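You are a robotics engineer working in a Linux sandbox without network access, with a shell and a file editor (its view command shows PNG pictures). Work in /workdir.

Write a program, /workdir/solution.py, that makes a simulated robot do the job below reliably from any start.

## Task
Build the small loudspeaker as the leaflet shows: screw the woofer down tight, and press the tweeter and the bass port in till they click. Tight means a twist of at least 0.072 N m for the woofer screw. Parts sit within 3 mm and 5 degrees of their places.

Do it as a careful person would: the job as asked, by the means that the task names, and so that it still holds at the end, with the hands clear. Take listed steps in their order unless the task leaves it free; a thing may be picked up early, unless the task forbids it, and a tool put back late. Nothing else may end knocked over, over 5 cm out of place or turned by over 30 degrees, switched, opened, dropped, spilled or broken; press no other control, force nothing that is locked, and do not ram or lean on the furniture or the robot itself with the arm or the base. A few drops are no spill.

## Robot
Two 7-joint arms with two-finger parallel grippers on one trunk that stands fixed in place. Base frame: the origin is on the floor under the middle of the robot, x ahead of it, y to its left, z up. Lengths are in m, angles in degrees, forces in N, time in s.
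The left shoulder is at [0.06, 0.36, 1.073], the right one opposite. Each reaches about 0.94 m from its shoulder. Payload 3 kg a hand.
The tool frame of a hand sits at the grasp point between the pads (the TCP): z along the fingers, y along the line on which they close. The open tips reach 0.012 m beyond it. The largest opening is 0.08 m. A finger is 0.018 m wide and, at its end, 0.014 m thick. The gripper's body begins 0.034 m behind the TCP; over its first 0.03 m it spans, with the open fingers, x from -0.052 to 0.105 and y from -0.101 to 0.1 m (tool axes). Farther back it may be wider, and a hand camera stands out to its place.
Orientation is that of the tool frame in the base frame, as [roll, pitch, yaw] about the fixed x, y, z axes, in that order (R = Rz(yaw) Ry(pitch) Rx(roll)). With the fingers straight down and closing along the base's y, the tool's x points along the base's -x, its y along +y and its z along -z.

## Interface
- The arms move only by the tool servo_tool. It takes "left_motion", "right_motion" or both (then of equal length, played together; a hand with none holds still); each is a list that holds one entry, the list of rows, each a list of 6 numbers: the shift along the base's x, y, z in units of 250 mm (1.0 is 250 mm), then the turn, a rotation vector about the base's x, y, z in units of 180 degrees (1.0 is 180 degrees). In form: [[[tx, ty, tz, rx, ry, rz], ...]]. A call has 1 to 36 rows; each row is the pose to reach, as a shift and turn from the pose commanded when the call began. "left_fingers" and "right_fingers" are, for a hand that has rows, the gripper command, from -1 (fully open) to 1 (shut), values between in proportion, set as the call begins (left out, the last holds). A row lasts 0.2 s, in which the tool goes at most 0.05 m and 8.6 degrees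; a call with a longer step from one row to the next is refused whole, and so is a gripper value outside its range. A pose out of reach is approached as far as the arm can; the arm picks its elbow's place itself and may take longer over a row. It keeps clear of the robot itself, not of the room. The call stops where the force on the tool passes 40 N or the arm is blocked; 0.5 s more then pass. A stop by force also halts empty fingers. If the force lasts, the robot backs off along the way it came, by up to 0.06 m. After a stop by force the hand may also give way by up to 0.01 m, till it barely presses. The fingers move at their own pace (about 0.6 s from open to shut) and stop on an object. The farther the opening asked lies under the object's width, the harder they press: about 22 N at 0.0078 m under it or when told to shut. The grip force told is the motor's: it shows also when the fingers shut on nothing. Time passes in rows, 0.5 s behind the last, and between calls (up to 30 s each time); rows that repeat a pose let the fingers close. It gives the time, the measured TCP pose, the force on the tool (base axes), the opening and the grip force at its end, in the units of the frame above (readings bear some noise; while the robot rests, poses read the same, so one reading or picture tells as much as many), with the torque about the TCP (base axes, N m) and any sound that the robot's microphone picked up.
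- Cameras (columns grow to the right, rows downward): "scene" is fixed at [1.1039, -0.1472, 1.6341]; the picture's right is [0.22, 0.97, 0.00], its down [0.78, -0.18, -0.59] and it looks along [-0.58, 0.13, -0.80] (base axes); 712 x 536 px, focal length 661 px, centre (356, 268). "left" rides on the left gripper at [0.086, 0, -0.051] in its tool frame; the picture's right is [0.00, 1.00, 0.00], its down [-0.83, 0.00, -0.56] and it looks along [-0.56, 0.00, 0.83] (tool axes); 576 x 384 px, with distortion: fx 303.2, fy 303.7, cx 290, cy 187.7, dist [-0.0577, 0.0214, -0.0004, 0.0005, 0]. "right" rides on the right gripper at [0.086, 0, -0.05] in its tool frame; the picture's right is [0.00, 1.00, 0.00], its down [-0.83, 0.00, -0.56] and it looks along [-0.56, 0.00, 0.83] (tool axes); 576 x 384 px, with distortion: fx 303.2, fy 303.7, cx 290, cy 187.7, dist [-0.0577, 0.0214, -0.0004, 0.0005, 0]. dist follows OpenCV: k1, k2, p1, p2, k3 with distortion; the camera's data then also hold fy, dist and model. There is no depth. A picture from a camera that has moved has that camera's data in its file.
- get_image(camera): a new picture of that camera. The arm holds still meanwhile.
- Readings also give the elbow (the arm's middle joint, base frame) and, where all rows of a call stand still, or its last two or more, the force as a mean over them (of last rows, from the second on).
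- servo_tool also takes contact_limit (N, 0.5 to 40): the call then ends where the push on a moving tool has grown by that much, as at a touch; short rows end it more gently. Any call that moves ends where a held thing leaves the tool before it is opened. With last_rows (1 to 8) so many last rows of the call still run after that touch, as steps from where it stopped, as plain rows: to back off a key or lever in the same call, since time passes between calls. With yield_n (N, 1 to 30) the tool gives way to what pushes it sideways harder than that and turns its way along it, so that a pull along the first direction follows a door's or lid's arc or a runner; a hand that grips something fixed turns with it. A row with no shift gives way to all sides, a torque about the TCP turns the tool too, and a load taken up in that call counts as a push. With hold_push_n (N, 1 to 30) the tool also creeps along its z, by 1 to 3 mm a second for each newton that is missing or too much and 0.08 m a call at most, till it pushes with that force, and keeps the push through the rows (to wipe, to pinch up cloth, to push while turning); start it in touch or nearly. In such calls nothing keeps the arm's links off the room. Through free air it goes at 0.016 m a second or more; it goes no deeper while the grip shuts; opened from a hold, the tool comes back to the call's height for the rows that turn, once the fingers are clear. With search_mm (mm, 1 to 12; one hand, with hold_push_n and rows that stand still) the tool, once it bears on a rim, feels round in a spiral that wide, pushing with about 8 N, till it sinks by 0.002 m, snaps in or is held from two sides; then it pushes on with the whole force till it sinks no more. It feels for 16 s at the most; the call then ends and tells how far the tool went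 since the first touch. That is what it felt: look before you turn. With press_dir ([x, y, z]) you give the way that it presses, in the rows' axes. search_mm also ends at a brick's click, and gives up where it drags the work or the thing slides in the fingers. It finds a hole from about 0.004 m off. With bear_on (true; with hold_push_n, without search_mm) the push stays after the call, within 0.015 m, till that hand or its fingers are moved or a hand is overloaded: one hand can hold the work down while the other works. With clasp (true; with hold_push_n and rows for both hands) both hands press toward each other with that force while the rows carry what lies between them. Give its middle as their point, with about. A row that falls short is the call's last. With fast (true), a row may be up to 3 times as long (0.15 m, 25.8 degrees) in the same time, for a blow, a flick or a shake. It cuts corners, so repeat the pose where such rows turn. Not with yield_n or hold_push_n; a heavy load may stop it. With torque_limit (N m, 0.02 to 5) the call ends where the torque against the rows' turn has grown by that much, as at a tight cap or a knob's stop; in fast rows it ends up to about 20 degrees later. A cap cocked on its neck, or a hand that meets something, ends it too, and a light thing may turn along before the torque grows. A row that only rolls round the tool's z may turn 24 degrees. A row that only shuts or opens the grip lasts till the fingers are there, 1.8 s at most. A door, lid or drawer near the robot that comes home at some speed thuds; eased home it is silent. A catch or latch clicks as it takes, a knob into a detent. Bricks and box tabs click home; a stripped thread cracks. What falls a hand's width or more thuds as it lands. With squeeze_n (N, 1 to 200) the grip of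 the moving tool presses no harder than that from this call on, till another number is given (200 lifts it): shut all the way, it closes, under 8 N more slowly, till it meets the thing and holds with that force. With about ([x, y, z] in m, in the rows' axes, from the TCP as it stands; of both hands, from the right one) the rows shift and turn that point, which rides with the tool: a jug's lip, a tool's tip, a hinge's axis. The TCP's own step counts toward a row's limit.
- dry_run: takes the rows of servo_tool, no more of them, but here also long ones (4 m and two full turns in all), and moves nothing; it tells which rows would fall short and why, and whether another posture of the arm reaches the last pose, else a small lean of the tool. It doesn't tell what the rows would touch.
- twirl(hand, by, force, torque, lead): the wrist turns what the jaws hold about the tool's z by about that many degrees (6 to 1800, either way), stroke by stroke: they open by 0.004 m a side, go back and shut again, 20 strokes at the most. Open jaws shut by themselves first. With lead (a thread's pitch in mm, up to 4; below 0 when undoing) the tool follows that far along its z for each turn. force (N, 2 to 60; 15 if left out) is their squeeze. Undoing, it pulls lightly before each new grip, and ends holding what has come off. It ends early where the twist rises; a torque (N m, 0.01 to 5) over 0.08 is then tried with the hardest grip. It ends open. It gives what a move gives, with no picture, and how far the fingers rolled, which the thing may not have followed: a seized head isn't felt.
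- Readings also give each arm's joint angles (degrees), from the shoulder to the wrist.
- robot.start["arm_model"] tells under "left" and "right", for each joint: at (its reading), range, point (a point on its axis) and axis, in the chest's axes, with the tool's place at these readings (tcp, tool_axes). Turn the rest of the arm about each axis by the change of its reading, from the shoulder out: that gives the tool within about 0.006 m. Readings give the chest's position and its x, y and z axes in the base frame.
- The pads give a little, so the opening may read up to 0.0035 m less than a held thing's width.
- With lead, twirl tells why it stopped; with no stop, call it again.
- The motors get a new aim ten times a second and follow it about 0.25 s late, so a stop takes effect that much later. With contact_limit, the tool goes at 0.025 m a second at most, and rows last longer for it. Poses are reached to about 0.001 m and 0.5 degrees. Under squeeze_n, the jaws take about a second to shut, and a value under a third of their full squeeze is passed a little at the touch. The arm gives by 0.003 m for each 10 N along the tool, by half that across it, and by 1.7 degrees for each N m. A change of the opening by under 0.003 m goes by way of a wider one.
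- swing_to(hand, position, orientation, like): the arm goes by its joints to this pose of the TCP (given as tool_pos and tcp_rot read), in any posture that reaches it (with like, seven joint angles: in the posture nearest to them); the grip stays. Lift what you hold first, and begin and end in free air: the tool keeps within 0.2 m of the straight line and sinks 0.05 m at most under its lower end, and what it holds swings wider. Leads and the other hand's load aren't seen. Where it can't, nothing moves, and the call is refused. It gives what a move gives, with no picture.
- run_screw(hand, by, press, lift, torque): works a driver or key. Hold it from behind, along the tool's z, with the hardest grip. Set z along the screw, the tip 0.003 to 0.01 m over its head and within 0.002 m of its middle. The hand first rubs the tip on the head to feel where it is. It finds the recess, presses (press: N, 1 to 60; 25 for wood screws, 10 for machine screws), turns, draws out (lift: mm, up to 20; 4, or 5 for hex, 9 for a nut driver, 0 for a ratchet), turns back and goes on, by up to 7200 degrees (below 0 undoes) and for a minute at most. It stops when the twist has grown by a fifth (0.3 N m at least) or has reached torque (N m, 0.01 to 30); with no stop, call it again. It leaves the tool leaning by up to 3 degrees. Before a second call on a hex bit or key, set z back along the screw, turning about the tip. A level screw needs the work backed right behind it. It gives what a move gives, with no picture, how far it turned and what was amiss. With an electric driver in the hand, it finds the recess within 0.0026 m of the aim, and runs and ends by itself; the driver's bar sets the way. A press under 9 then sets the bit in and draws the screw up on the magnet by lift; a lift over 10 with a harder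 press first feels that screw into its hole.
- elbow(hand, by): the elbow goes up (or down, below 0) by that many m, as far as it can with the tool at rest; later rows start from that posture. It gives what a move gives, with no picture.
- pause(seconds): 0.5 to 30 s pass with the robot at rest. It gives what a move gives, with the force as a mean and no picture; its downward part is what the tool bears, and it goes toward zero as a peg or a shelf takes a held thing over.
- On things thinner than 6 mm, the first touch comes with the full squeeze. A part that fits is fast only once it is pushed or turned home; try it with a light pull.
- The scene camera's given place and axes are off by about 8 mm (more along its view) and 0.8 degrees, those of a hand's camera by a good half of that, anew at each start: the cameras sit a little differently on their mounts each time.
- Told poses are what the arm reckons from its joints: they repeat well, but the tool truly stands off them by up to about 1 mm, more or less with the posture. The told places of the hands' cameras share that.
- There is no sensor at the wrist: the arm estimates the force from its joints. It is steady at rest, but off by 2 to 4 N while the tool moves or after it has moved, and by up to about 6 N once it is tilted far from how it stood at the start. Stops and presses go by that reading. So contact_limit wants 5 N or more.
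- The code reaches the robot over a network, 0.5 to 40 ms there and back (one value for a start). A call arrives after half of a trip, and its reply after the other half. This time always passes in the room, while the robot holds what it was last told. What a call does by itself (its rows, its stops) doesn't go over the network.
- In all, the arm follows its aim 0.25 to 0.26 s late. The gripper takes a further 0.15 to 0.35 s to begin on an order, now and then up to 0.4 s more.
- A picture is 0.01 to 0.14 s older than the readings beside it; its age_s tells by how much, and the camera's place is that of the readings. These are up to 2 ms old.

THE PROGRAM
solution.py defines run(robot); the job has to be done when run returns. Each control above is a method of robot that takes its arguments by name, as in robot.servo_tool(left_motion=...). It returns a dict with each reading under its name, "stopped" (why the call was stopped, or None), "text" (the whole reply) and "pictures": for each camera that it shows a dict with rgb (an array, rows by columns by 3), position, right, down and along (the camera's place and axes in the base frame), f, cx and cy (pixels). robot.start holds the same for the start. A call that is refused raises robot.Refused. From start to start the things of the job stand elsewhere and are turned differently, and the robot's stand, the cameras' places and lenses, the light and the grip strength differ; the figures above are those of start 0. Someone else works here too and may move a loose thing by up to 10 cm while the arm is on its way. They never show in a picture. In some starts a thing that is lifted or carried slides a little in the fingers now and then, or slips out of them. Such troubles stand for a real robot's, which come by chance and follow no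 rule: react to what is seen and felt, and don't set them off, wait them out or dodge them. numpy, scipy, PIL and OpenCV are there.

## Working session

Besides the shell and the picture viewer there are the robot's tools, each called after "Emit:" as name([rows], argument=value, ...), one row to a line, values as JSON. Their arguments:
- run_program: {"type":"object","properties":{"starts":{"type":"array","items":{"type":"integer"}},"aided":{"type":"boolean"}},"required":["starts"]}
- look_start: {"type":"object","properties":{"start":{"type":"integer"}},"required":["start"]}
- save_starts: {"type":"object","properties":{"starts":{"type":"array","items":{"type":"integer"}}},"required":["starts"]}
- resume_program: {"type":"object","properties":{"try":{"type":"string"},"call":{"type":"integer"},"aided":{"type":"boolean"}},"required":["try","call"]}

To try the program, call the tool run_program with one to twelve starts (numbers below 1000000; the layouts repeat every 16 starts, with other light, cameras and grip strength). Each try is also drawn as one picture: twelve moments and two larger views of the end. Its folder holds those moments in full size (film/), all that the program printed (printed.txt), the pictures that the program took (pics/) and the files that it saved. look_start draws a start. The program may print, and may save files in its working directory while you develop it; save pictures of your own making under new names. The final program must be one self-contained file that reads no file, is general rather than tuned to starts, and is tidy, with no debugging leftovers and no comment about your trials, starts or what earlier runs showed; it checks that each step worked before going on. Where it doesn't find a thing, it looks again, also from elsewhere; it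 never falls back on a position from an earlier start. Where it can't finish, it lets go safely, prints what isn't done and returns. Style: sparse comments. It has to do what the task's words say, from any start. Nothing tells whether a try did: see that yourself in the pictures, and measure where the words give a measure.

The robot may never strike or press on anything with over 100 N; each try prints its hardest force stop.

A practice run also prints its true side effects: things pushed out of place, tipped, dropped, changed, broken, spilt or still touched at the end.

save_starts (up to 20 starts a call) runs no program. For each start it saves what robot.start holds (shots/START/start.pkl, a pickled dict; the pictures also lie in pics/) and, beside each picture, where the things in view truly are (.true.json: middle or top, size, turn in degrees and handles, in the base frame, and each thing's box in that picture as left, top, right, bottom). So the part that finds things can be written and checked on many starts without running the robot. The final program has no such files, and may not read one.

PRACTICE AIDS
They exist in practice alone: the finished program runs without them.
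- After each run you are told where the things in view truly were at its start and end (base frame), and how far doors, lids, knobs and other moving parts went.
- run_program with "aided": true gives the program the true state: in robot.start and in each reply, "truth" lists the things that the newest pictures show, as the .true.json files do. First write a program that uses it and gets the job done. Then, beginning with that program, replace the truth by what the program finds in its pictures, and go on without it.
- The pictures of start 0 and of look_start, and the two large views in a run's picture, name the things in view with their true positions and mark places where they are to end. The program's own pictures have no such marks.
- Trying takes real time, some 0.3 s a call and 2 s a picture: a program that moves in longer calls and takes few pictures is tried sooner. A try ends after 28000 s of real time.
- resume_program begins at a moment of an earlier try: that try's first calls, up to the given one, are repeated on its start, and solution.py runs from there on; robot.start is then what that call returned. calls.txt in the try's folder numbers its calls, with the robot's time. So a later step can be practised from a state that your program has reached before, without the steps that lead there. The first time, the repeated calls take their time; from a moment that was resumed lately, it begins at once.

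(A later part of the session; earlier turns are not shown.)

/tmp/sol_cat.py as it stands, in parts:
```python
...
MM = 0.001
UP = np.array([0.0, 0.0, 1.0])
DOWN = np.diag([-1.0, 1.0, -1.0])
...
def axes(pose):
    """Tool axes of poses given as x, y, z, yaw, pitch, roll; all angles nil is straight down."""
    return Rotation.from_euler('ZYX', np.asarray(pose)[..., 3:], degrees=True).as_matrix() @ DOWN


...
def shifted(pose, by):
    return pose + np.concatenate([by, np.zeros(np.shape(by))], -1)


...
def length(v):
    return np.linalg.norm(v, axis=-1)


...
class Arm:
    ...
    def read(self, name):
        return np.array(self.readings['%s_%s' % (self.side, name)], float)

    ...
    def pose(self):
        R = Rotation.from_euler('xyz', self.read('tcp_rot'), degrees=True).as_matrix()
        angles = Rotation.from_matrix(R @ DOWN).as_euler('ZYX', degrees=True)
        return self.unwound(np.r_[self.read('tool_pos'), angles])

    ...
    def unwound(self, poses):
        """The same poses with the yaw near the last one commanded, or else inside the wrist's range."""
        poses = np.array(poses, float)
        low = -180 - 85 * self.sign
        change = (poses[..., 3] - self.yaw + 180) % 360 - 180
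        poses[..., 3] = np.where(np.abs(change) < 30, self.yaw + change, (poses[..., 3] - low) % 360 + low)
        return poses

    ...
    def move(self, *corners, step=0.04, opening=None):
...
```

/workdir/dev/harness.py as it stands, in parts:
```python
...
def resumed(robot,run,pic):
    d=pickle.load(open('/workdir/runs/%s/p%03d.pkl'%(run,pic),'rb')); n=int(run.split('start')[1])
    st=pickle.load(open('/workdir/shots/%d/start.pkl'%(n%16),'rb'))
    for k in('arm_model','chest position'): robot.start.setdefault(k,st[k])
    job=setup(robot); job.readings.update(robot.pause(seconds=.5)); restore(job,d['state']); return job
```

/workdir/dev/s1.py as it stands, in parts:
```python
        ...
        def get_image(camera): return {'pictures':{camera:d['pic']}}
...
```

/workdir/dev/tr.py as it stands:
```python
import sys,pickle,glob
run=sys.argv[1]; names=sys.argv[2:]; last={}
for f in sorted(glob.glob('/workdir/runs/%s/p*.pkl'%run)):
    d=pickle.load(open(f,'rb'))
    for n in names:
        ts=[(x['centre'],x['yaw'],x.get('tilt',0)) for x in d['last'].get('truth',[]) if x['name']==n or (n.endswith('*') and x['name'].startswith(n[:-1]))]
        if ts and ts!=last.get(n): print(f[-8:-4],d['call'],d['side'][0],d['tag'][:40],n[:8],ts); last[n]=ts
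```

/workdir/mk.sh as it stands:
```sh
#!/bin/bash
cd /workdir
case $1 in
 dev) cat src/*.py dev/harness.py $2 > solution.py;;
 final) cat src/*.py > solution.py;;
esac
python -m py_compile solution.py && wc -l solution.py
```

Emit:
run_program(starts=[118,120,121,122,123,124,125,126,127,133], aided=true)

```text
start 118: the program ran to its end; ended at 863 s after 453 calls; force stops 1, the hardest at 40 N; side effects: none; picture: runs/071_start118/film.png
truly, at the start (base frame, m): loudspeaker cabinet middle [0.55, 0.071, 0.78], turned 6.0 degrees; woofer middle [0.406, 0.094, 0.753], turned -78.0 degrees; woofer screw middle [0.548, 0.261, 0.74], turned 129.0 degrees; woofer screw middle [0.683, -0.043, 0.74], turned 73.0 degrees; woofer screw middle [0.814, 0.095, 0.74], turned 36.0 degrees; woofer screw middle [0.597, -0.057, 0.74], turned 131.0 degrees; tweeter middle [0.419, 0.271, 0.742], turned -79.0 degrees; bass port middle [0.434, -0.014, 0.762], turned -56.0 degrees; loudspeaker leaflet middle [0.607, 0.432, 0.863], turned -1.0 degrees; electric cross screwdriver middle [0.726, 0.229, 0.889], turned 0.0 degrees; way bar (green end pushed in: it drives in; red: o middle [0.726, 0.224, 0.838], slid to 0.005 (shut -0.005, open 0.005); electric cross screwdriver shaft middle [0.726, 0.23, 0.785], turned to -0.0 degrees (shut 0.0, open 360.0); yellow screwdriver block middle [0.726, 0.23, 0.765], turned 0.0 degrees; cross screwdriver middle [0.746, 0.01, 0.745], turned 1.0 degrees; woofer screw block middle [0.715, 0.073, 0.742], turned 0.0 degrees
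truly, at the end (base frame, m): loudspeaker cabinet middle [0.551, 0.071, 0.78], turned 5.0 degrees; woofer middle [0.551, 0.071, 0.819], turned -85.0 degrees; woofer screw middle [0.579, 0.104, 0.827], turned 34.0 degrees; woofer screw middle [0.584, 0.042, 0.827], turned -85.0 degrees; woofer screw middle [0.522, 0.037, 0.827], turned -82.0 degrees; woofer screw middle [0.517, 0.099, 0.827], turned -127.0 degrees; tweeter middle [0.391, 0.071, 0.742], turned 137.0 degrees; bass port middle [0.434, -0.014, 0.762], turned -56.0 degrees
truly, parts that move: way bar (green end pushed in: it drives in; red: o slides from -5 (shut) to 5 (open) mm: 5 at the start, 5 to 5 on the way, 5 at the end; electric cross screwdriver shaft turns from 0 (shut) to 360 (open) degrees: -0 at the start, -10086.2 to -0 on the way, -10086.2 at the end
  call 68 move<follow_route<travel<aim<i ['stopped in row 7 (right hand): the held thing left the tool; the commanded pose is now the']
Setback: Trouble('the woofer left the fingers') call 69 pic 25 ['fit', 'insert', 'aim', 'travel', 'go', 'follow_route', 'move', 'servo']
  call 244 run_down<drive ['stopped in row 3 (left hand): the force on the tool passed its limit at 40 N (the readings']
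  call 315 move<follow_route<travel<aim<i ['heard: thud', 'stopped in row 7 (left hand): the held thing left the tool; the commanded pose is now the ']
Setback: Trouble('the tweeter left the fingers') call 316 pic 70 ['fit', 'insert', 'aim', 'travel', 'go', 'follow_route', 'move', 'servo']
  call 347 move<follow_route<travel<aim<i ['stopped in row 7 (left hand): the held thing left the tool; the commanded pose is now the ']
Setback: Trouble('the tweeter left the fingers') call 348 pic 81 ['fit', 'insert', 'aim', 'travel', 'go', 'follow_route', 'move', 'servo']
Setback: Trouble('the cabinet is not where it was seen') call 422 pic 101 ['fit', 'insert', 'aim', 'locate']
Setback: Trouble('the tweeter is not where it was seen') call 452 pic 111 ['empty_hands', 'set_down', 'put_down', 'locate']
Not done: set the tweeter in; press the tweeter home; set the bass port in; press the bass port home.
calls 453 t 862.5

start 120: the program ran to its end; ended at 731 s after 464 calls; force stops 4, the hardest at 40 N; side effects: none; picture: runs/071_start120/film.png
truly, at the start (base frame, m): loudspeaker cabinet middle [0.559, -0.021, 0.78], turned -3.0 degrees; woofer middle [0.426, 0.009, 0.753], turned -14.0 degrees; woofer screw middle [0.651, -0.151, 0.74], turned 115.0 degrees; woofer screw middle [0.514, 0.113, 0.74], turned -147.0 degrees; woofer screw middle [0.642, 0.065, 0.74], turned 39.0 degrees; woofer screw middle [0.76, 0.016, 0.74], turned -2.0 degrees; tweeter middle [0.467, 0.127, 0.742], turned 103.0 degrees; bass port middle [0.454, -0.113, 0.762], turned 7.0 degrees; electric cross screwdriver middle [0.723, 0.138, 0.889], turned 8.0 degrees; way bar (green end pushed in: it drives in; red: o middle [0.723, 0.133, 0.838], slid to 0.005 (shut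 -0.005, open 0.005); loudspeaker leaflet middle [0.64, 0.356, 0.863], turned 14.0 degrees; electric cross screwdriver shaft middle [0.723, 0.138, 0.785], turned to -0.0 degrees (shut 0.0, open 360.0); yellow screwdriver block middle [0.722, 0.139, 0.765], turned 8.0 degrees; woofer screw block middle [0.715, -0.027, 0.742], turned 0.0 degrees; cross screwdriver middle [0.74, -0.098, 0.745], turned -1.0 degrees
truly, at the end (base frame, m): loudspeaker cabinet middle [0.53, -0.023, 0.78], turned 9.0 degrees; woofer middle [0.53, -0.024, 0.819], turned 10.0 degrees; woofer screw middle [0.566, -0.049, 0.827], turned -8.0 degrees; woofer screw middle [0.495, 0.002, 0.827], turned 111.0 degrees; woofer screw middle [0.505, -0.059, 0.827], turned 151.0 degrees; woofer screw middle [0.556, 0.012, 0.827], turned 54.0 degrees; tweeter middle [0.52, 0.043, 0.827], turned 94.0 degrees; bass port middle [0.541, -0.089, 0.803], turned -44.0 degrees
truly, parts that move: way bar (green end pushed in: it drives in; red: o slides from -5 (shut) to 5 (open) mm: 5 at the start, 5 to 5 on the way, 5 at the end; electric cross screwdriver shaft turns from 0 (shut) to 360 (open) degrees: -0 at the start, -10256.6 to -0 on the way, -10256.6 at the end
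  call 226 run_down<drive ['stopped in row 7 (left hand): the force on the tool passed its limit at 40 N (the readings']
  call 243 run_down<drive ['stopped in row 2 (left hand): the force on the tool passed its limit at 40 N (the readings']
  call 245 run_down<drive ['stopped in row 4 (left hand): the force on the tool passed its limit at 40 N (the readings']
  call 261 run_down<drive ['stopped in row 5 (left hand): the force on the tool passed its limit at 40 N (the readings']
The loudspeaker is built.
calls 464 t 730.8

start 121: the program ran to its end; ended at 905 s after 551 calls; force stops 0; side effects: none; picture: runs/071_start121/film.png
truly, at the start (base frame, m): loudspeaker cabinet middle [0.562, -0.002, 0.78], turned 3.0 degrees; woofer middle [0.404, 0.03, 0.753], turned -102.0 degrees; woofer screw middle [0.545, 0.124, 0.74], turned -96.0 degrees; woofer screw middle [0.839, 0.025, 0.74], turned -143.0 degrees; woofer screw middle [0.482, 0.031, 0.74], turned 15.0 degrees; woofer screw middle [0.659, 0.009, 0.74], turned 57.0 degrees; tweeter middle [0.534, 0.17, 0.742], turned -98.0 degrees; loudspeaker leaflet middle [0.578, 0.358, 0.863], turned 6.0 degrees; electric cross screwdriver middle [0.707, 0.09, 0.889], turned 13.0 degrees; way bar (green end pushed in: it drives in; red: o middle [0.708, 0.086, 0.838], slid to 0.005 (shut -0.005, open 0.005); cross screwdriver middle [0.752, -0.105, 0.745], turned 1.0 degrees; woofer screw block middle [0.715, -0.027, 0.742], turned 0.0 degrees; electric cross screwdriver shaft middle [0.707, 0.091, 0.785], turned to -0.0 degrees (shut 0.0, open 360.0); yellow screwdriver block middle [0.707, 0.092, 0.765], turned 13.0 degrees; driver valve middle [0.899, -0.092, 0.786], turned -115.0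 degrees; power valve middle [0.899, -0.012, 0.804], turned -130.0 degrees
truly, at the end (base frame, m): loudspeaker cabinet middle [0.559, -0.002, 0.78], turned 3.0 degrees; woofer middle [0.558, -0.001, 0.819], turned -87.0 degrees; woofer screw middle [0.526, 0.028, 0.827], turned 9.0 degrees; woofer screw middle [0.588, 0.031, 0.827], turned -55.0 degrees; woofer screw middle [0.529, -0.034, 0.827], turned 152.0 degrees; woofer screw middle [0.591, -0.031, 0.827], turned 4.0 degrees; tweeter middle [0.556, 0.065, 0.827], turned -97.0 degrees; bass port middle [0.562, -0.068, 0.803], turned 21.0 degrees
truly, parts that move: way bar (green end pushed in: it drives in; red: o slides from -5 (shut) to 5 (open) mm: 5 at the start, 5 to 5 on the way, 5 at the end; electric cross screwdriver shaft turns from 0 (shut) to 360 (open) degrees: -0 at the start, -10301.5 to -0 on the way, -10301.4 at the end
Setback: Trouble('the screw did not go in') call 336 pic 61 ['fit', 'insert']
The loudspeaker is built.
calls 551 t 905.4

start 122: the program ran to its end; ended at 605 s after 343 calls; force stops 1, the hardest at 40 N; side effects: none; picture: runs/071_start122/film.png
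truly, at the start (base frame, m): loudspeaker cabinet middle [0.545, 0.071, 0.78], turned 4.0 degrees; woofer middle [0.412, 0.164, 0.753], turned 135.0 degrees; woofer screw middle [0.445, 0.031, 0.74], turned 0.0 degrees; woofer screw middle [0.629, 0.052, 0.74], turned 24.0 degrees; woofer screw middle [0.63, 0.207, 0.74], turned 63.0 degrees; woofer screw middle [0.711, 0.105, 0.74], turned -45.0 degrees; tweeter middle [0.533, 0.26, 0.742], turned -153.0 degrees; bass port middle [0.398, 0.032, 0.762], turned 40.0 degrees; electric cross screwdriver middle [0.709, 0.197, 0.889], turned 8.0 degrees; loudspeaker leaflet middle [0.668, 0.433, 0.863], turned 3.0 degrees; way bar (green end pushed in: it drives in; red: o middle [0.71, 0.193, 0.838], slid to 0.005 (shut -0.005, open 0.005); electric cross screwdriver shaft middle [0.709, 0.198, 0.785], turned to -0.0 degrees (shut 0.0, open 360.0); yellow screwdriver block middle [0.709, 0.198, 0.765], turned 8.0 degrees; woofer screw block middle [0.715, 0.073, 0.742], turned 0.0 degrees; cross screwdriver middle [0.756, -0.004, 0.745], turned -4.0 degrees
truly, at the end (base frame, m): loudspeaker cabinet middle [0.533, 0.071, 0.78], turned 5.0 degrees; woofer middle [0.533, 0.071, 0.819], turned -176.0 degrees; woofer screw middle [0.504, 0.038, 0.827], turned -66.0 degrees; woofer screw middle [0.566, 0.043, 0.827], turned -129.0 degrees; woofer screw middle [0.499, 0.099, 0.827], turned -56.0 degrees; woofer screw middle [0.561, 0.104, 0.827], turned -15.0 degrees; tweeter middle [0.527, 0.138, 0.827], turned -148.0 degrees; bass port middle [0.538, 0.004, 0.803], turned 15.0 degrees
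truly, parts that move: way bar (green end pushed in: it drives in; red: o slides from -5 (shut) to 5 (open) mm: 5 at the start, 5 to 5 on the way, 5 at the end; electric cross screwdriver shaft turns from 0 (shut) to 360 (open) degrees: -0 at the start, -9847.3 to -0 on the way, -9847.3 at the end
  call 240 run_down<drive ['stopped in row 30 (left hand): the force on the tool passed its limit at 40 N (the reading']
The loudspeaker is built.
calls 343 t 604.9

start 123: the program ran to its end; ended at 686 s after 356 calls; force stops 1, the hardest at 40 N; side effects: none; picture: runs/071_start123/film.png
truly, at the start (base frame, m): loudspeaker cabinet middle [0.545, 0.003, 0.78], turned -1.0 degrees; woofer middle [0.407, -0.032, 0.753], turned 0.0 degrees; woofer screw middle [0.657, -0.141, 0.74], turned -173.0 degrees; woofer screw middle [0.498, -0.153, 0.74], turned 56.0 degrees; woofer screw middle [0.799, 0.06, 0.74], turned 51.0 degrees; woofer screw middle [0.706, -0.063, 0.74], turned 81.0 degrees; tweeter middle [0.377, 0.154, 0.742], turned 170.0 degrees; bass port middle [0.409, -0.11, 0.762], turned -67.0 degrees; electric cross screwdriver middle [0.68, 0.117, 0.889], turned 28.0 degrees; loudspeaker leaflet middle [0.596, 0.328, 0.863], turned -10.0 degrees; way bar (green end pushed in: it drives in; red: o middle [0.682, 0.113, 0.838], slid to 0.005 (shut -0.005, open 0.005); electric cross screwdriver shaft middle [0.68, 0.118, 0.785], turned to -0.0 degrees (shut 0.0, open 360.0); yellow screwdriver block middle [0.68, 0.118, 0.765], turned 28.0 degrees; cross screwdriver middle [0.74, -0.1, 0.745], turned 0.0 degrees; woofer screw block middle [0.715, -0.027, 0.742], turned 0.0 degrees; power valve middle [0.899, 0.068, 0.804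], turned -75.0 degrees
truly, at the end (base frame, m): loudspeaker cabinet middle [0.545, 0.003, 0.78], turned -4.0 degrees; woofer middle [0.546, 0.004, 0.819], turned 87.0 degrees; woofer screw middle [0.513, -0.026, 0.827], turned -51.0 degrees; woofer screw middle [0.516, 0.036, 0.827], turned 156.0 degrees; woofer screw middle [0.578, 0.032, 0.827], turned 136.0 degrees; woofer screw middle [0.574, -0.03, 0.827], turned -178.0 degrees; tweeter middle [0.55, 0.07, 0.827], turned -150.0 degrees; bass port middle [0.541, -0.064, 0.803], turned -160.0 degrees
truly, parts that move: way bar (green end pushed in: it drives in; red: o slides from -5 (shut) to 5 (open) mm: 5 at the start, 5 to 5 on the way, 5 at the end; electric cross screwdriver shaft turns from 0 (shut) to 360 (open) degrees: -0 at the start, -10093.1 to -0 on the way, -10093.1 at the end
  call 248 run_down<drive ['stopped in row 10 (left hand): the force on the tool passed its limit at 40 N (the reading']
The loudspeaker is built.
calls 356 t 686.3

start 124: the program ran to its end; ended at 775 s after 483 calls; force stops 0; side effects: none; picture: runs/071_start124/film.png
truly, at the start (base frame, m): loudspeaker cabinet middle [0.555, -0.012, 0.78], turned 0.0 degrees; woofer middle [0.426, -0.016, 0.753], turned 24.0 degrees; woofer screw middle [0.478, -0.149, 0.74], turned -128.0 degrees; woofer screw middle [0.642, 0.115, 0.74], turned -150.0 degrees; woofer screw middle [0.8, -0.043, 0.74], turned 134.0 degrees; tweeter middle [0.387, 0.088, 0.742], turned 83.0 degrees; bass port middle [0.493, 0.127, 0.762], turned 168.0 degrees; electric cross screwdriver middle [0.725, 0.089, 0.889], turned -13.0 degrees; loudspeaker leaflet middle [0.591, 0.319, 0.863], turned -7.0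 degrees; way bar (green end pushed in: it drives in; red: o middle [0.724, 0.085, 0.838], slid to 0.005 (shut -0.005, open 0.005); electric cross screwdriver shaft middle [0.726, 0.09, 0.785], turned to -0.0 degrees (shut 0.0, open 360.0); yellow screwdriver block middle [0.726, 0.09, 0.765], turned -13.0 degrees; power valve middle [0.899, 0.068, 0.804], turned -75.0 degrees; woofer screw block middle [0.715, -0.027, 0.742], turned 0.0 degrees; cross screwdriver middle [0.732, -0.091, 0.745], turned -4.0 degrees; power valve middle [0.899, -0.012, 0.804], turned -130.0 degrees
truly, at the end (base frame, m): loudspeaker cabinet middle [0.555, -0.012, 0.78], turned 0.0 degrees; woofer middle [0.555, -0.013, 0.819], turned 90.0 degrees; woofer screw middle [0.524, 0.019, 0.827], turned 105.0 degrees; woofer screw middle [0.586, 0.019, 0.827], turned -5.0 degrees; woofer screw middle [0.586, -0.043, 0.827], turned 157.0 degrees; woofer screw middle [0.524, -0.043, 0.827], turned 97.0 degrees; tweeter middle [0.555, 0.055, 0.827], turned 172.0 degrees; bass port middle [0.555, -0.079, 0.803], turned 105.0 degrees
truly, parts that move: way bar (green end pushed in: it drives in; red: o slides from -5 (shut) to 5 (open) mm: 5 at the start, 5 to 5 on the way, 5 at the end; electric cross screwdriver shaft turns from 0 (shut) to 360 (open) degrees: -0 at the start, -10498.1 to -0 on the way, -10498.1 at the end
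The loudspeaker is built.
calls 483 t 774.6

start 125: the program ran to its end; ended at 787 s after 421 calls; force stops 0; side effects: none; picture: runs/071_start125/film.png
truly, at the start (base frame, m): loudspeaker cabinet middle [0.554, 0.062, 0.78], turned 5.0 degrees; woofer middle [0.423, 0.268, 0.753], turned -90.0 degrees; woofer screw middle [0.349, 0.063, 0.74], turned 15.0 degrees; woofer screw middle [0.643, 0.216, 0.74], turned -87.0 degrees; woofer screw middle [0.453, 0.177, 0.74], turned 145.0 degrees; woofer screw middle [0.789, 0.109, 0.74], turned -176.0 degrees; tweeter middle [0.54, 0.252, 0.742], turned -108.0 degrees; bass port middle [0.433, 0.113, 0.762], turned 84.0 degrees; loudspeaker leaflet middle [0.57, 0.45, 0.863], turned -4.0 degrees; electric cross screwdriver middle [0.732, 0.188, 0.889], turned -21.0 degrees; way bar (green end pushed in: it drives in; red: o middle [0.731, 0.184, 0.838], slid to 0.005 (shut -0.005, open 0.005); electric cross screwdriver shaft middle [0.732, 0.189, 0.785], turned to -0.0 degrees (shut 0.0, open 360.0); yellow screwdriver block middle [0.733, 0.189, 0.765], turned -21.0 degrees
truly, at the end (base frame, m): loudspeaker cabinet middle [0.554, 0.062, 0.78], turned 5.0 degrees; woofer middle [0.554, 0.062, 0.819], turned -85.0 degrees; woofer screw middle [0.526, 0.028, 0.827], turned 3.0 degrees; woofer screw middle [0.582, 0.095, 0.827], turned 162.0 degrees; woofer screw middle [0.521, 0.09, 0.827], turned 96.0 degrees; woofer screw middle [0.588, 0.034, 0.827], turned 153.0 degrees; tweeter middle [0.548, 0.129, 0.827], turned -84.0 degrees; bass port middle [0.56, -0.005, 0.803], turned 164.0 degrees
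truly, parts that move: way bar (green end pushed in: it drives in; red: o slides from -5 (shut) to 5 (open) mm: 5 at the start, 5 to 5 on the way, 5 at the end; electric cross screwdriver shaft turns from 0 (shut) to 360 (open) degrees: -0 at the start, -10435.6 to -0 on the way, -10435.5 at the end
  call 99 move<follow_route<travel<aim<g ['heard: thud', 'stopped in row 11 (right hand): the held thing left the tool; the commanded pose is now th']
Setback: Trouble('the screw left the fingers') call 100 pic 30 ['fit', 'gauge_beside', 'aim', 'travel', 'go', 'follow_route', 'move', 'servo']
The loudspeaker is built.
calls 421 t 787.1

start 126: the program ran to its end; ended at 720 s after 378 calls; force stops 1, the hardest at 40 N; side effects: nearfield tool was pushed out of place; picture: runs/071_start126/film.png
truly, at the start (base frame, m): loudspeaker cabinet middle [0.556, -0.029, 0.78], turned 4.0 degrees; woofer middle [0.43, -0.102, 0.753], turned -7.0 degrees; woofer screw middle [0.823, 0.057, 0.74], turned 76.0 degrees; woofer screw middle [0.478, 0.179, 0.74], turned 78.0 degrees; woofer screw middle [0.458, 0.038, 0.74], turned 48.0 degrees; woofer screw middle [0.653, -0.137, 0.74], turned 107.0 degrees; tweeter middle [0.425, 0.127, 0.742], turned 35.0 degrees; bass port middle [0.582, 0.125, 0.762], turned -133.0 degrees; electric cross screwdriver middle [0.72, 0.115, 0.889], turned -4.0 degrees; loudspeaker leaflet middle [0.592, 0.331, 0.863], turned 6.0 degrees; way bar (green end pushed in: it drives in; red: o middle [0.72, 0.111, 0.838], slid to 0.005 (shut -0.005, open 0.005); electric cross screwdriver shaft middle [0.72, 0.116, 0.785], turned to -0.0 degrees (shut 0.0, open 360.0); yellow screwdriver block middle [0.72, 0.116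, 0.765], turned -4.0 degrees; cross screwdriver middle [0.753, -0.081, 0.745], turned 2.0 degrees; woofer screw block middle [0.715, -0.027, 0.742], turned 0.0 degrees; driver valve middle [0.899, -0.092, 0.786], turned -115.0 degrees
truly, at the end (base frame, m): loudspeaker cabinet middle [0.556, -0.029, 0.78], turned 3.0 degrees; woofer middle [0.556, -0.03, 0.819], turned 2.0 degrees; woofer screw middle [0.585, 0.003, 0.827], turned -25.0 degrees; woofer screw middle [0.524, 0.0, 0.827], turned 148.0 degrees; woofer screw middle [0.527, -0.062, 0.827], turned -61.0 degrees; woofer screw middle [0.589, -0.059, 0.827], turned 16.0 degrees; tweeter middle [0.553, 0.037, 0.827], turned 98.0 degrees; bass port middle [0.56, -0.096, 0.803], turned -114.0 degrees
truly, parts that move: way bar (green end pushed in: it drives in; red: o slides from -5 (shut) to 5 (open) mm: 5 at the start, 5 to 5 on the way, 5 at the end; electric cross screwdriver shaft turns from 0 (shut) to 360 (open) degrees: -0 at the start, -10502.5 to -0 on the way, -10502.5 at the end
Setback: Trouble('the stand is not where it was seen') call 170 pic 42 ['fit', 'fetch', 'make_room', 'drag', 'locate']
  call 270 run_down<drive ['stopped in row 29 (left hand): the force on the tool passed its limit at 40 N (the reading']
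The loudspeaker is built.
calls 378 t 719.5

start 127: the program ran to its end; ended at 680 s after 364 calls; force stops 2, the hardest at 40 N; side effects: none; picture: runs/071_start127/film.png
truly, at the start (base frame, m): loudspeaker cabinet middle [0.551, 0.005, 0.78], turned 0.0 degrees; woofer middle [0.411, 0.013, 0.753], turned 33.0 degrees; woofer screw middle [0.825, 0.045, 0.74], turned -161.0 degrees; woofer screw middle [0.6, 0.146, 0.74], turned -3.0 degrees; woofer screw middle [0.54, 0.161, 0.74], turned -84.0 degrees; woofer screw middle [0.742, 0.017, 0.74], turned -9.0 degrees; tweeter middle [0.496, 0.198, 0.742], turned -89.0 degrees; bass port middle [0.409, -0.091, 0.762], turned 62.0 degrees; loudspeaker leaflet middle [0.612, 0.35, 0.863], turned -1.0 degrees; cross screwdriver middle [0.729, -0.118, 0.745], turned 2.0 degrees; electric cross screwdriver middle [0.732, 0.117, 0.889], turned -6.0 degrees; woofer screw block middle [0.715, -0.027, 0.742], turned 0.0 degrees; way bar (green end pushed in: it drives in; red: o middle [0.732, 0.112, 0.838], slid to 0.005 (shut -0.005, open 0.005); electric cross screwdriver shaft middle [0.732, 0.117, 0.785], turned to -0.0 degrees (shut 0.0, open 360.0); driver valve middle [0.899, -0.092, 0.786], turned -115.0 degrees; yellow screwdriver block middle [0.732, 0.118, 0.765], turned -6.0 degrees
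truly, at the end (base frame, m): loudspeaker cabinet middle [0.551, 0.005, 0.78], turned -1.0 degrees; woofer middle [0.551, 0.005, 0.819], turned -1.0 degrees; woofer screw middle [0.52, -0.026, 0.827], turned 70.0 degrees; woofer screw middle [0.582, -0.027, 0.827], turned -98.0 degrees; woofer screw middle [0.521, 0.036, 0.827], turned 176.0 degrees; woofer screw middle [0.583, 0.035, 0.827], turned 36.0 degrees; tweeter middle [0.552, 0.072, 0.827], turned -104.0 degrees; bass port middle [0.551, -0.062, 0.803], turned 1.0 degrees
truly, parts that move: way bar (green end pushed in: it drives in; red: o slides from -5 (shut) to 5 (open) mm: 5 at the start, 5 to 5 on the way, 5 at the end; electric cross screwdriver shaft turns from 0 (shut) to 360 (open) degrees: -0 at the start, -10979.1 to -0 on the way, -10979.1 at the end
  call 46 retreat<travel<reach<close_vie ['left hand out of reach, approached as far as the arm can: row 14 (row 14: the arm is stret']
Setback: Trouble('the stand is not where it was seen') call 197 pic 47 ['put_back', 'slide_home', 'drag', 'locate']
  call 274 run_down<drive ['stopped in row 3 (left hand): the force on the tool passed its limit at 40 N (the readings']
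  call 285 run_down<drive ['stopped in row 26 (left hand): the force on the tool passed its limit at 40 N (the reading']
The loudspeaker is built.
calls 364 t 680.2

start 133: the program ran to its end; ended at 1233 s after 627 calls; force stops 3, the hardest at 40 N; side effects: nearfield tool was pushed out of place; picture: runs/071_start133/film.png
truly, at the start (base frame, m): loudspeaker cabinet middle [0.555, 0.096, 0.78], turned 1.0 degrees; woofer middle [0.4, 0.014, 0.753], turned 36.0 degrees; woofer screw middle [0.789, 0.166, 0.74], turned 147.0 degrees; woofer screw middle [0.469, 0.103, 0.74], turned -138.0 degrees; woofer screw middle [0.664, 0.109, 0.74], turned 28.0 degrees; woofer screw middle [0.552, 0.251, 0.74], turned -162.0 degrees; tweeter middle [0.438, 0.205, 0.742], turned -2.0 degrees; bass port middle [0.418, 0.106, 0.762], turned -75.0 degrees; loudspeaker leaflet middle [0.577, 0.401, 0.863], turned 5.0 degrees; cross screwdriver middle [0.737, -0.004, 0.745], turned 6.0 degrees; electric cross screwdriver middle [0.689, 0.186, 0.889], turned -16.0 degrees; woofer screw block middle [0.715, 0.073, 0.742], turned 0.0 degrees; way bar (green end pushed in: it drives in; red: o middle [0.688, 0.182, 0.838], slid to 0.005 (shut -0.005, open 0.005); electric cross screwdriver shaft middle [0.689, 0.187, 0.785], turned to -0.0 degrees (shut 0.0, open 360.0); driver valve middle [0.899, 0.008, 0.786], turned -115.0 degrees; yellow screwdriver block middle [0.69, 0.187, 0.765], turned -16.0 degrees
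truly, at the end (base frame, m): loudspeaker cabinet middle [0.556, 0.093, 0.78], turned -7.0 degrees; woofer middle [0.556, 0.093, 0.819], turned -7.0 degrees; woofer screw middle [0.583, 0.059, 0.827], turned 37.0 degrees; woofer screw middle [0.521, 0.066, 0.827], turned 44.0 degrees; woofer screw middle [0.59, 0.12, 0.827], turned 43.0 degrees; woofer screw middle [0.529, 0.128, 0.827], turned -74.0 degrees; tweeter middle [0.564, 0.16, 0.827], turned 35.0 degrees; bass port middle [0.548, 0.027, 0.803], turned -113.0 degrees
truly, parts that move: way bar (green end pushed in: it drives in; red: o slides from -5 (shut) to 5 (open) mm: 5 at the start, 5 to 5 on the way, 5 at the end; electric cross screwdriver shaft turns from 0 (shut) to 360 (open) degrees: -0 at the start, -11639.3 to -0 on the way, -11639.3 at the end
  call 53 retreat<travel<reach<close_vie ['left hand out of reach, approached as far as the arm can: row 22 (row 22: the arm is stret']
  call 203 move<follow_route<travel<aim<g ['heard: thud']
Setback: Trouble('the screw left the fingers') call 204 pic 48 ['fit', 'gauge_beside', 'aim', 'travel', 'go', 'follow_route', 'move', 'servo']
  call 241 move<follow_route<travel<aim<g ['stopped in row 8 (left hand): the held thing left the tool; the commanded pose is now the ']
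Setback: Trouble('the screw left the fingers') call 242 pic 60 ['fit', 'gauge_beside', 'aim', 'travel', 'go', 'follow_route', 'move', 'servo']
Setback: NoWay('no free place for the screw') call 278 pic 71 ['fit', 'fetch', 'lay_out']
  call 319 fingers<grasp<take<lay_out<fet ['stopped in row 1 (left hand): the force on the tool passed its limit at 40 N (the readings']
Setback: Trouble('the stand is not where it was seen') call 381 pic 92 ['put_back', 'slide_home', 'drag', 'locate']
  call 472 run_down<drive ['stopped in row 2 (left hand): the force on the tool passed its limit at 40 N (the readings']
  call 489 run_down<drive ['stopped in row 5 (left hand): the force on the tool passed its limit at 40 N (the readings']
  call 545 move<follow_route<travel<aim<i ['stopped in row 7 (left hand): the held thing left the tool; the commanded pose is now the ']
Setback: Trouble('the tweeter left the fingers') call 546 pic 120 ['fit', 'insert', 'aim', 'travel', 'go', 'follow_route', 'move', 'servo']
The loudspeaker is built.
calls 627 t 1233.3
```

```bash
cd /workdir; for r in 126 133 127; do echo == $r; python dev/tr.py 071_start$r 'electric cross screwdriver' 'yellow screwdriver block' 'cross screwdriver' | grep -v "aim<drive" | cut -c1-140; grep "move<drag\|fingers<grasp<drag" runs/071_start$r/log.txt | cut -c1-150; done
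```

```text
== 126
p001 3 r view_about<survey<look_round electric [([0.72, 0.115, 0.889], -4.0, 0)]
p001 3 r view_about<survey<look_round yellow s [([0.72, 0.116, 0.765], -4.0, 0)]
p002 5 r view_about<survey<look_round cross sc [([0.753, -0.081, 0.745], 2.0, 0)]
p042 170 l drag<make_room<fetch<fit electric [([0.706, 0.188, 0.889], -4.0, 1)]
p042 170 l drag<make_room<fetch<fit yellow s [([0.706, 0.185, 0.765], -38.0, 0)]
p058 231 l drag<slide_home<put_back electric [([0.718, 0.124, 0.889], -4.0, 2)]
p058 231 l drag<slide_home<put_back yellow s [([0.718, 0.121, 0.765], -39.0, 0)]
p065 305 l aim<insert<stow_driver electric [([0.718, 0.121, 0.967], -3.0, 0)]
p066 314 l stow_driver electric [([0.721, 0.122, 0.889], -2.0, 2)]
165 t304.0 l fingers<grasp<drag<make_room<fetch<fit [0.7202, 0.1148, 0.9304] [-179.6, 0.2, 175.6] w0.0419 F[1.0, -0.4, 3.7] q[18, 36, 2, 88, -1, 56, 1
166 t305.6 l fingers<grasp<drag<make_room<fetch<fit [0.7202, 0.1148, 0.9304] [-179.6, 0.2, 175.6] w0.0419 F[1.3, -0.6, 3.8] q[18, 36, 2, 88, -1, 56, 1
167 t310.1 l move<drag<make_room<fetch<fit [0.7051, 0.1875, 0.9305] [-178.7, 0.4, 175.5] w0.0419 F[0.6, -3.9, 3.7] q[13, 29, 2, 99, 0, 51, 10] 
226 t410.1 l fingers<grasp<drag<slide_home<put_back [0.7068, 0.1888, 0.9302] [180.0, 0.2, 176.2] w0.0421 F[-0.5, 0.1, 0.1] q[10, 30, 5, 99, -3, 52, 13
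227 t411.7 l fingers<grasp<drag<slide_home<put_back [0.7068, 0.1888, 0.9301] [180.0, 0.2, 176.2] w0.0421 F[-0.1, -0.2, -0.1] q[10, 30, 5, 99, -3, 52, 
228 t415.8 l move<drag<slide_home<put_back [0.7199, 0.12, 0.9302] [179.4, 0.1, 176.2] w0.0421 F[2.5, 4.5, 0.9] q[16, 35, 6, 89, -5, 56, 19] 
== 133
p001 3 r view_about<survey<look_round electric [([0.689, 0.186, 0.889], -16.0, 0)]
p001 3 r view_about<survey<look_round cross sc [([0.737, -0.004, 0.745], 6.0, 0)]
p002 5 r view_about<survey<look_round yellow s [([0.69, 0.187, 0.765], -16.0, 0)]
p047 195 l drag<make_room<fetch<fit electric [([0.651, 0.18, 0.889], -15.0, 1)]
p047 195 l drag<make_room<fetch<fit yellow s [([0.65, 0.183, 0.765], -30.0, 0)]
p092 381 l drag<slide_home<put_back electric [([0.69, 0.186, 0.889], -16.0, 2)]
p092 381 l drag<slide_home<put_back yellow s [([0.687, 0.186, 0.765], -52.0, 0)]
p105 427 l drag<slide_home<put_back electric [([0.691, 0.186, 0.889], -16.0, 2)]
p105 427 l drag<slide_home<put_back yellow s [([0.688, 0.187, 0.765], -52.0, 0)]
p115 523 l aim<insert<stow_driver electric [([0.687, 0.187, 0.968], -17.0, 0)]
p116 532 l stow_driver electric [([0.687, 0.186, 0.889], -16.0, 0)]
p116 532 l stow_driver yellow s [([0.687, 0.186, 0.765], -52.0, 0)]
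150 t278.7 l fingers<grasp<drag<make_room<fetch<fit [0.5533, 0.1857, 0.8271] [179.9, 0.2, -178.8] w0.0201 F[-0.2, 0.3, 0.0] q[9, 21, 10, 133, -8, 27, 
151 t280.2 l fingers<grasp<drag<make_room<fetch<fit [0.5533, 0.1857, 0.8271] [179.9, 0.2, -178.8] w0.0201 F[0.1, 0.1, -0.4] q[9, 21, 10, 133, -8, 27, 
152 t284.1 l move<drag<make_room<fetch<fit [0.494, 0.1554, 0.8274] [179.9, 0.2, -178.1] w0.0201 F[3.1, 0.5, -2.6] q[13, 16, 11, 141, -8, 23, 33] 
190 t347.4 l fingers<grasp<drag<make_room<fetch<fit [0.6887, 0.1848, 0.9306] [-180.0, 0.1, 163.6] w0.0422 F[0.4, -0.4, 0.7] q[10, 27, 6, 103, -4, 50, 
191 t348.9 l fingers<grasp<drag<make_room<fetch<fit [0.6887, 0.1848, 0.9306] [-180.0, 0.1, 163.6] w0.0422 F[0.4, -0.2, 0.7] q[10, 27, 6, 103, -4, 50, 
192 t351.8 l move<drag<make_room<fetch<fit [0.6447, 0.1853, 0.9312] [179.8, 0.4, 163.6] w0.0419 F[3.5, -0.4, 1.9] q[10, 20, 7, 114, -4, 46, 3] 
376 t731.7 l fingers<grasp<drag<slide_home<put_back [0.6496, 0.1803, 0.9303] [-179.8, 0.0, -15.7] w0.0419 F[0.0, 0.3, -0.1] q[3, 22, 15, 112, -8, 48, 
377 t733.2 l fingers<grasp<drag<slide_home<put_back [0.6496, 0.1803, 0.9303] [-179.8, 0.0, -15.7] w0.0419 F[0.1, 0.3, 0.0] q[3, 22, 15, 112, -8, 48, -
378 t736.0 l move<drag<slide_home<put_back [0.6884, 0.1845, 0.9307] [-179.9, 0.3, -15.7] w0.0419 F[-2.9, -0.6, 0.2] q[3, 28, 15, 102, -9, 51, -175] 
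411 t802.1 l fingers<grasp<drag<slide_home<put_back [0.4939, 0.1548, 0.8277] [180.0, 0.0, -177.6] w0.0201 F[-0.5, 2.3, -0.2] q[23, 16, 2, 141, -1, 23,
412 t803.7 l fingers<grasp<drag<slide_home<put_back [0.4939, 0.1548, 0.8277] [180.0, 0.0, -177.6] w0.0201 F[-0.2, 2.0, -0.6] q[23, 16, 2, 141, -1, 23,
413 t807.6 l move<drag<slide_home<put_back [0.5521, 0.1847, 0.8277] [180.0, -0.1, -179.0] w0.0201 F[-1.3, -2.8, -1.0] q[18, 20, 1, 133, -1, 27, 21] 
422 t819.2 l fingers<grasp<drag<slide_home<put_back [0.69, 0.1855, 0.9299] [-179.9, 0.0, 164.4] w0.0419 F[1.3, -1.1, -1.7] q[14, 27, 1, 102, -1, 51, 0
423 t820.8 l fingers<grasp<drag<slide_home<put_back [0.69, 0.1855, 0.9299] [-179.9, 0.0, 164.4] w0.0419 F[1.4, -0.9, -1.6] q[14, 27, 1, 102, -1, 51, 0
424 t821.5 l move<drag<slide_home<put_back [0.6912, 0.1851, 0.93] [-179.9, -0.4, 164.4] w0.0419 F[-1.2, -0.6, -0.3] q[14, 27, 1, 102, -1, 51, 0] 
== 127
p001 3 r view_about<survey<look_round electric [([0.732, 0.117, 0.889], -6.0, 0)]
p002 5 r view_about<survey<look_round yellow s [([0.732, 0.118, 0.765], -6.0, 0)]
p002 5 r view_about<survey<look_round cross sc [([0.729, -0.118, 0.745], 2.0, 0)]
p040 159 l drag<make_room<fetch<fit electric [([0.748, 0.191, 0.889], -6.0, 1)]
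p040 159 l drag<make_room<fetch<fit yellow s [([0.746, 0.19, 0.765], -3.0, 0)]
p047 197 l drag<slide_home<put_back electric [([0.736, 0.121, 0.889], -7.0, 2)]
p047 197 l drag<slide_home<put_back yellow s [([0.732, 0.122, 0.765], 14.0, 0)]
p058 227 l take<fetch<drive electric [([0.736, 0.12, 0.889], -7.0, 2)]
p063 290 l aim<insert<stow_driver electric [([0.733, 0.122, 0.969], -6.0, 0)]
p064 299 l stow_driver electric [([0.735, 0.122, 0.889], -7.0, 1)]
154 t275.8 l fingers<grasp<drag<make_room<fetch<fit [0.7322, 0.1173, 0.9304] [180.0, 0.2, 174.0] w0.0418 F[1.0, -0.4, -0.9] q[12, 38, 10, 85, -7, 58, 
155 t277.3 l fingers<grasp<drag<make_room<fetch<fit [0.7322, 0.1173, 0.9304] [180.0, 0.2, 174.0] w0.0418 F[0.9, -0.5, -0.8] q[12, 38, 10, 85, -7, 58, 
156 t281.8 l move<drag<make_room<fetch<fit [0.7475, 0.1909, 0.9305] [-179.5, -0.1, 174.0] w0.0418 F[2.5, -2.6, -2.2] q[6, 37, 9, 87, -6, 57, 11] 
192 t329.1 l fingers<grasp<drag<slide_home<put_back [0.7486, 0.1909, 0.9302] [180.0, -0.2, 173.1] w0.0421 F[1.5, -0.2, -0.6] q[16, 37, -2, 86, 2, 57, 
193 t330.7 l fingers<grasp<drag<slide_home<put_back [0.7486, 0.1909, 0.9302] [180.0, -0.2, 173.1] w0.0421 F[1.4, -0.2, -0.7] q[16, 37, -2, 86, 2, 57, 
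194 t335.0 l move<drag<slide_home<put_back [0.7349, 0.1204, 0.9303] [179.3, -0.2, 173.1] w0.0421 F[2.2, 2.0, -2.3] q[21, 38, -2, 84, 0, 58, 13] 
```

View /workdir/runs/071_start126/film.png

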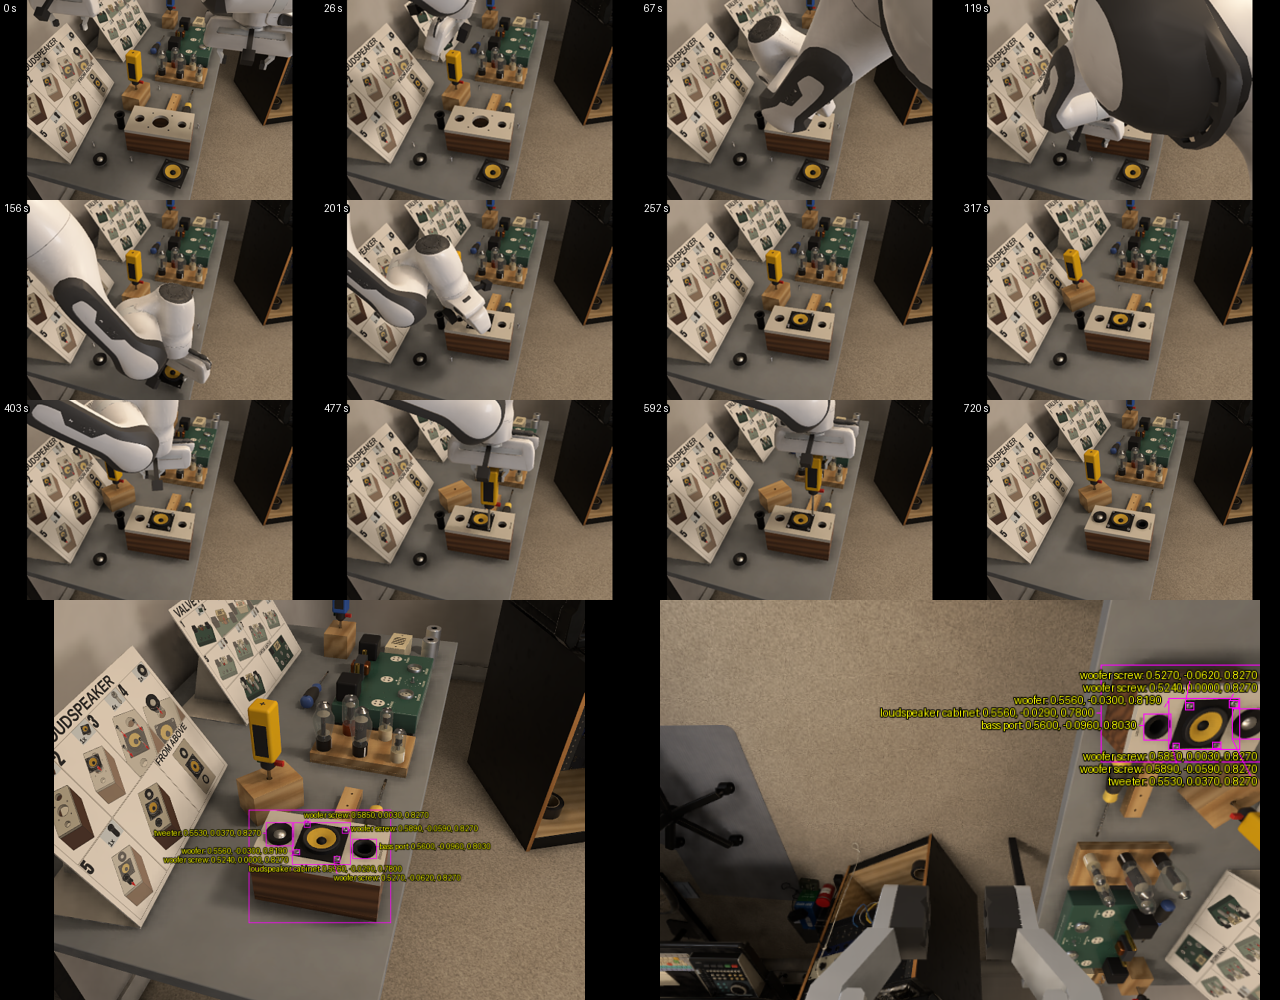

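```bash
cd /workdir; cat > /tmp/t.py <<'EOF'
def run(robot):
    job=resumed(robot,'071_start126',41); arm=job.arms[1]; arm.yaw=arm.pose[3]
    def yaw():
        o=robot.get_image(camera='scene'); t=[(x['centre'],x['yaw']) for x in o['truth'] if x['name']=='yellow screwdriver block']
        if not t: o=robot.get_image(camera='left'); t=[(x['centre'],x['yaw']) for x in o['truth'] if x['name']=='yellow screwdriver block']
        if not t: o=robot.get_image(camera='right'); t=[(x['centre'],x['yaw']) for x in o['truth'] if x['name']=='yellow screwdriver block']
        return t[0] if t else None
    p0=arm.pose.copy(); p0[4:]=0; print(p0,yaw())
    def lean(p,d,th):
        ax=np.cross(d,UP)/length(d); Q=Rotation.from_rotvec(ax*np.radians(th)).as_matrix(); piv=p[:3]-UP*.16
        return np.r_[piv+Q@(p[:3]-piv),arm.unwound(np.r_[p[:3],Rotation.from_matrix(Q@axes(p)@DOWN).as_euler('ZYX',degrees=True)])[3:]]
    pts=[np.array(x)*MM for x in([0,0,0],[-10,50,0],[35,45,0],[0,0,0],[40,-10,0],[0,0,0])]
    for th in (2.5,1.5,3.5,0):
        out=[]
        for a,b in zip(pts,pts[1:]):
            A,B=shifted(p0,a),shifted(p0,b); d=b-a
            arm.move(lean(A,d,th),lean(B,d,th),B,step=4*MM); y=yaw(); out.append(y and y[1])
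        print(th,out,y,arm.read('wrist_force'))
EOF
./mk.sh dev /tmp/t.py
```

```text
2240 solution.py
```

Emit:
resume_program(try="071_start126", call=166, aided=true)

```text
start 126: the program ran to its end; ended at 392 s after 42 calls; force stops 0; side effects: nearfield tool power is still touched; picture: runs/072_start126/film.png
truly, at the start (base frame, m): loudspeaker cabinet middle [0.556, -0.029, 0.78], turned 4.0 degrees; woofer middle [0.43, -0.102, 0.753], turned -7.0 degrees; woofer screw middle [0.823, 0.057, 0.74], turned 76.0 degrees; woofer screw middle [0.478, 0.179, 0.74], turned 78.0 degrees; woofer screw middle [0.458, 0.038, 0.74], turned 48.0 degrees; woofer screw middle [0.653, -0.137, 0.74], turned 107.0 degrees; tweeter middle [0.425, 0.127, 0.742], turned 35.0 degrees; bass port middle [0.582, 0.125, 0.762], turned -133.0 degrees; electric cross screwdriver middle [0.72, 0.115, 0.889], turned -4.0 degrees; loudspeaker leaflet middle [0.592, 0.331, 0.863], turned 6.0 degrees; way bar (green end pushed in: it drives in; red: o middle [0.72, 0.111, 0.838], slid to 0.005 (shut -0.005, open 0.005); electric cross screwdriver shaft middle [0.72, 0.116, 0.785], turned to -0.0 degrees (shut 0.0, open 360.0); yellow screwdriver block middle [0.72, 0.116, 0.765], turned -4.0 degrees; cross screwdriver middle [0.753, -0.081, 0.745], turned 2.0 degrees; woofer screw block middle [0.715, -0.027, 0.742], turned 0.0 degrees; driver valve middle [0.899, -0.092, 0.786], turned -115.0 degrees
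truly, at the end (base frame, m): loudspeaker cabinet middle [0.556, -0.029, 0.78], turned 4.0 degrees; woofer middle [0.556, -0.029, 0.819], turned 4.0 degrees; woofer screw middle [0.823, 0.057, 0.74], turned 76.0 degrees; woofer screw middle [0.523, 0.0, 0.832], turned -86.0 degrees; woofer screw middle [0.527, -0.062, 0.832], turned 63.0 degrees; woofer screw middle [0.589, -0.057, 0.832], turned 144.0 degrees; tweeter middle [0.425, 0.127, 0.742], turned 35.0 degrees; bass port middle [0.582, 0.125, 0.762], turned -133.0 degrees; electric cross screwdriver middle [0.722, 0.115, 0.889], turned -4.0 degrees; way bar (green end pushed in: it drives in; red: o middle [0.722, 0.11, 0.838], slid to 0.005 (shut -0.005, open 0.005); electric cross screwdriver shaft middle [0.724, 0.116, 0.785], turned to -270.3 degrees (shut 0.0, open 360.0); yellow screwdriver block middle [0.724, 0.115, 0.765], turned 20.0 degrees; power valve middle [0.899, 0.068, 0.804], turned -75.0 degrees; woofer screw block middle [0.715, -0.027, 0.742], turned 0.0 degrees; power valve middle [0.899, -0.012, 0.804], turned -130.0 degrees; loudspeaker leaflet middle [0.592, 0.331, 0.863], turned 6.0 degrees
truly, parts that move: way bar (green end pushed in: it drives in; red: o slides from -5 (shut) to 5 (open) mm: 5 at the start, 5 to 5 on the way, 5 at the end; electric cross screwdriver shaft turns from 0 (shut) to 360 (open) degrees: -0 at the start, -270.3 to -0 on the way, -270.3 at the end
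[ 0.7  0.1  0.9 -4.4  0.   0. ] ([0.72, 0.116, 0.765], -4.0)
2.5 [7.0, 1.0, 31.0, 31.0, 19.0] ([0.722, 0.116, 0.765], 19.0) [0.8 1.6 0.7]
1.5 [20.0, 18.0, 21.0, 22.0, 23.0] ([0.72, 0.115, 0.765], 23.0) [ 1.8 -0.4  1. ]
3.5 [15.0, 13.0, 39.0, 28.0, 32.0] ([0.722, 0.115, 0.765], 32.0) [ 1.6 -0.3  1.4]
0 [37.0, 33.0, 32.0, 26.0, 20.0] ([0.724, 0.115, 0.765], 20.0) [2.  1.4 3.3]
```

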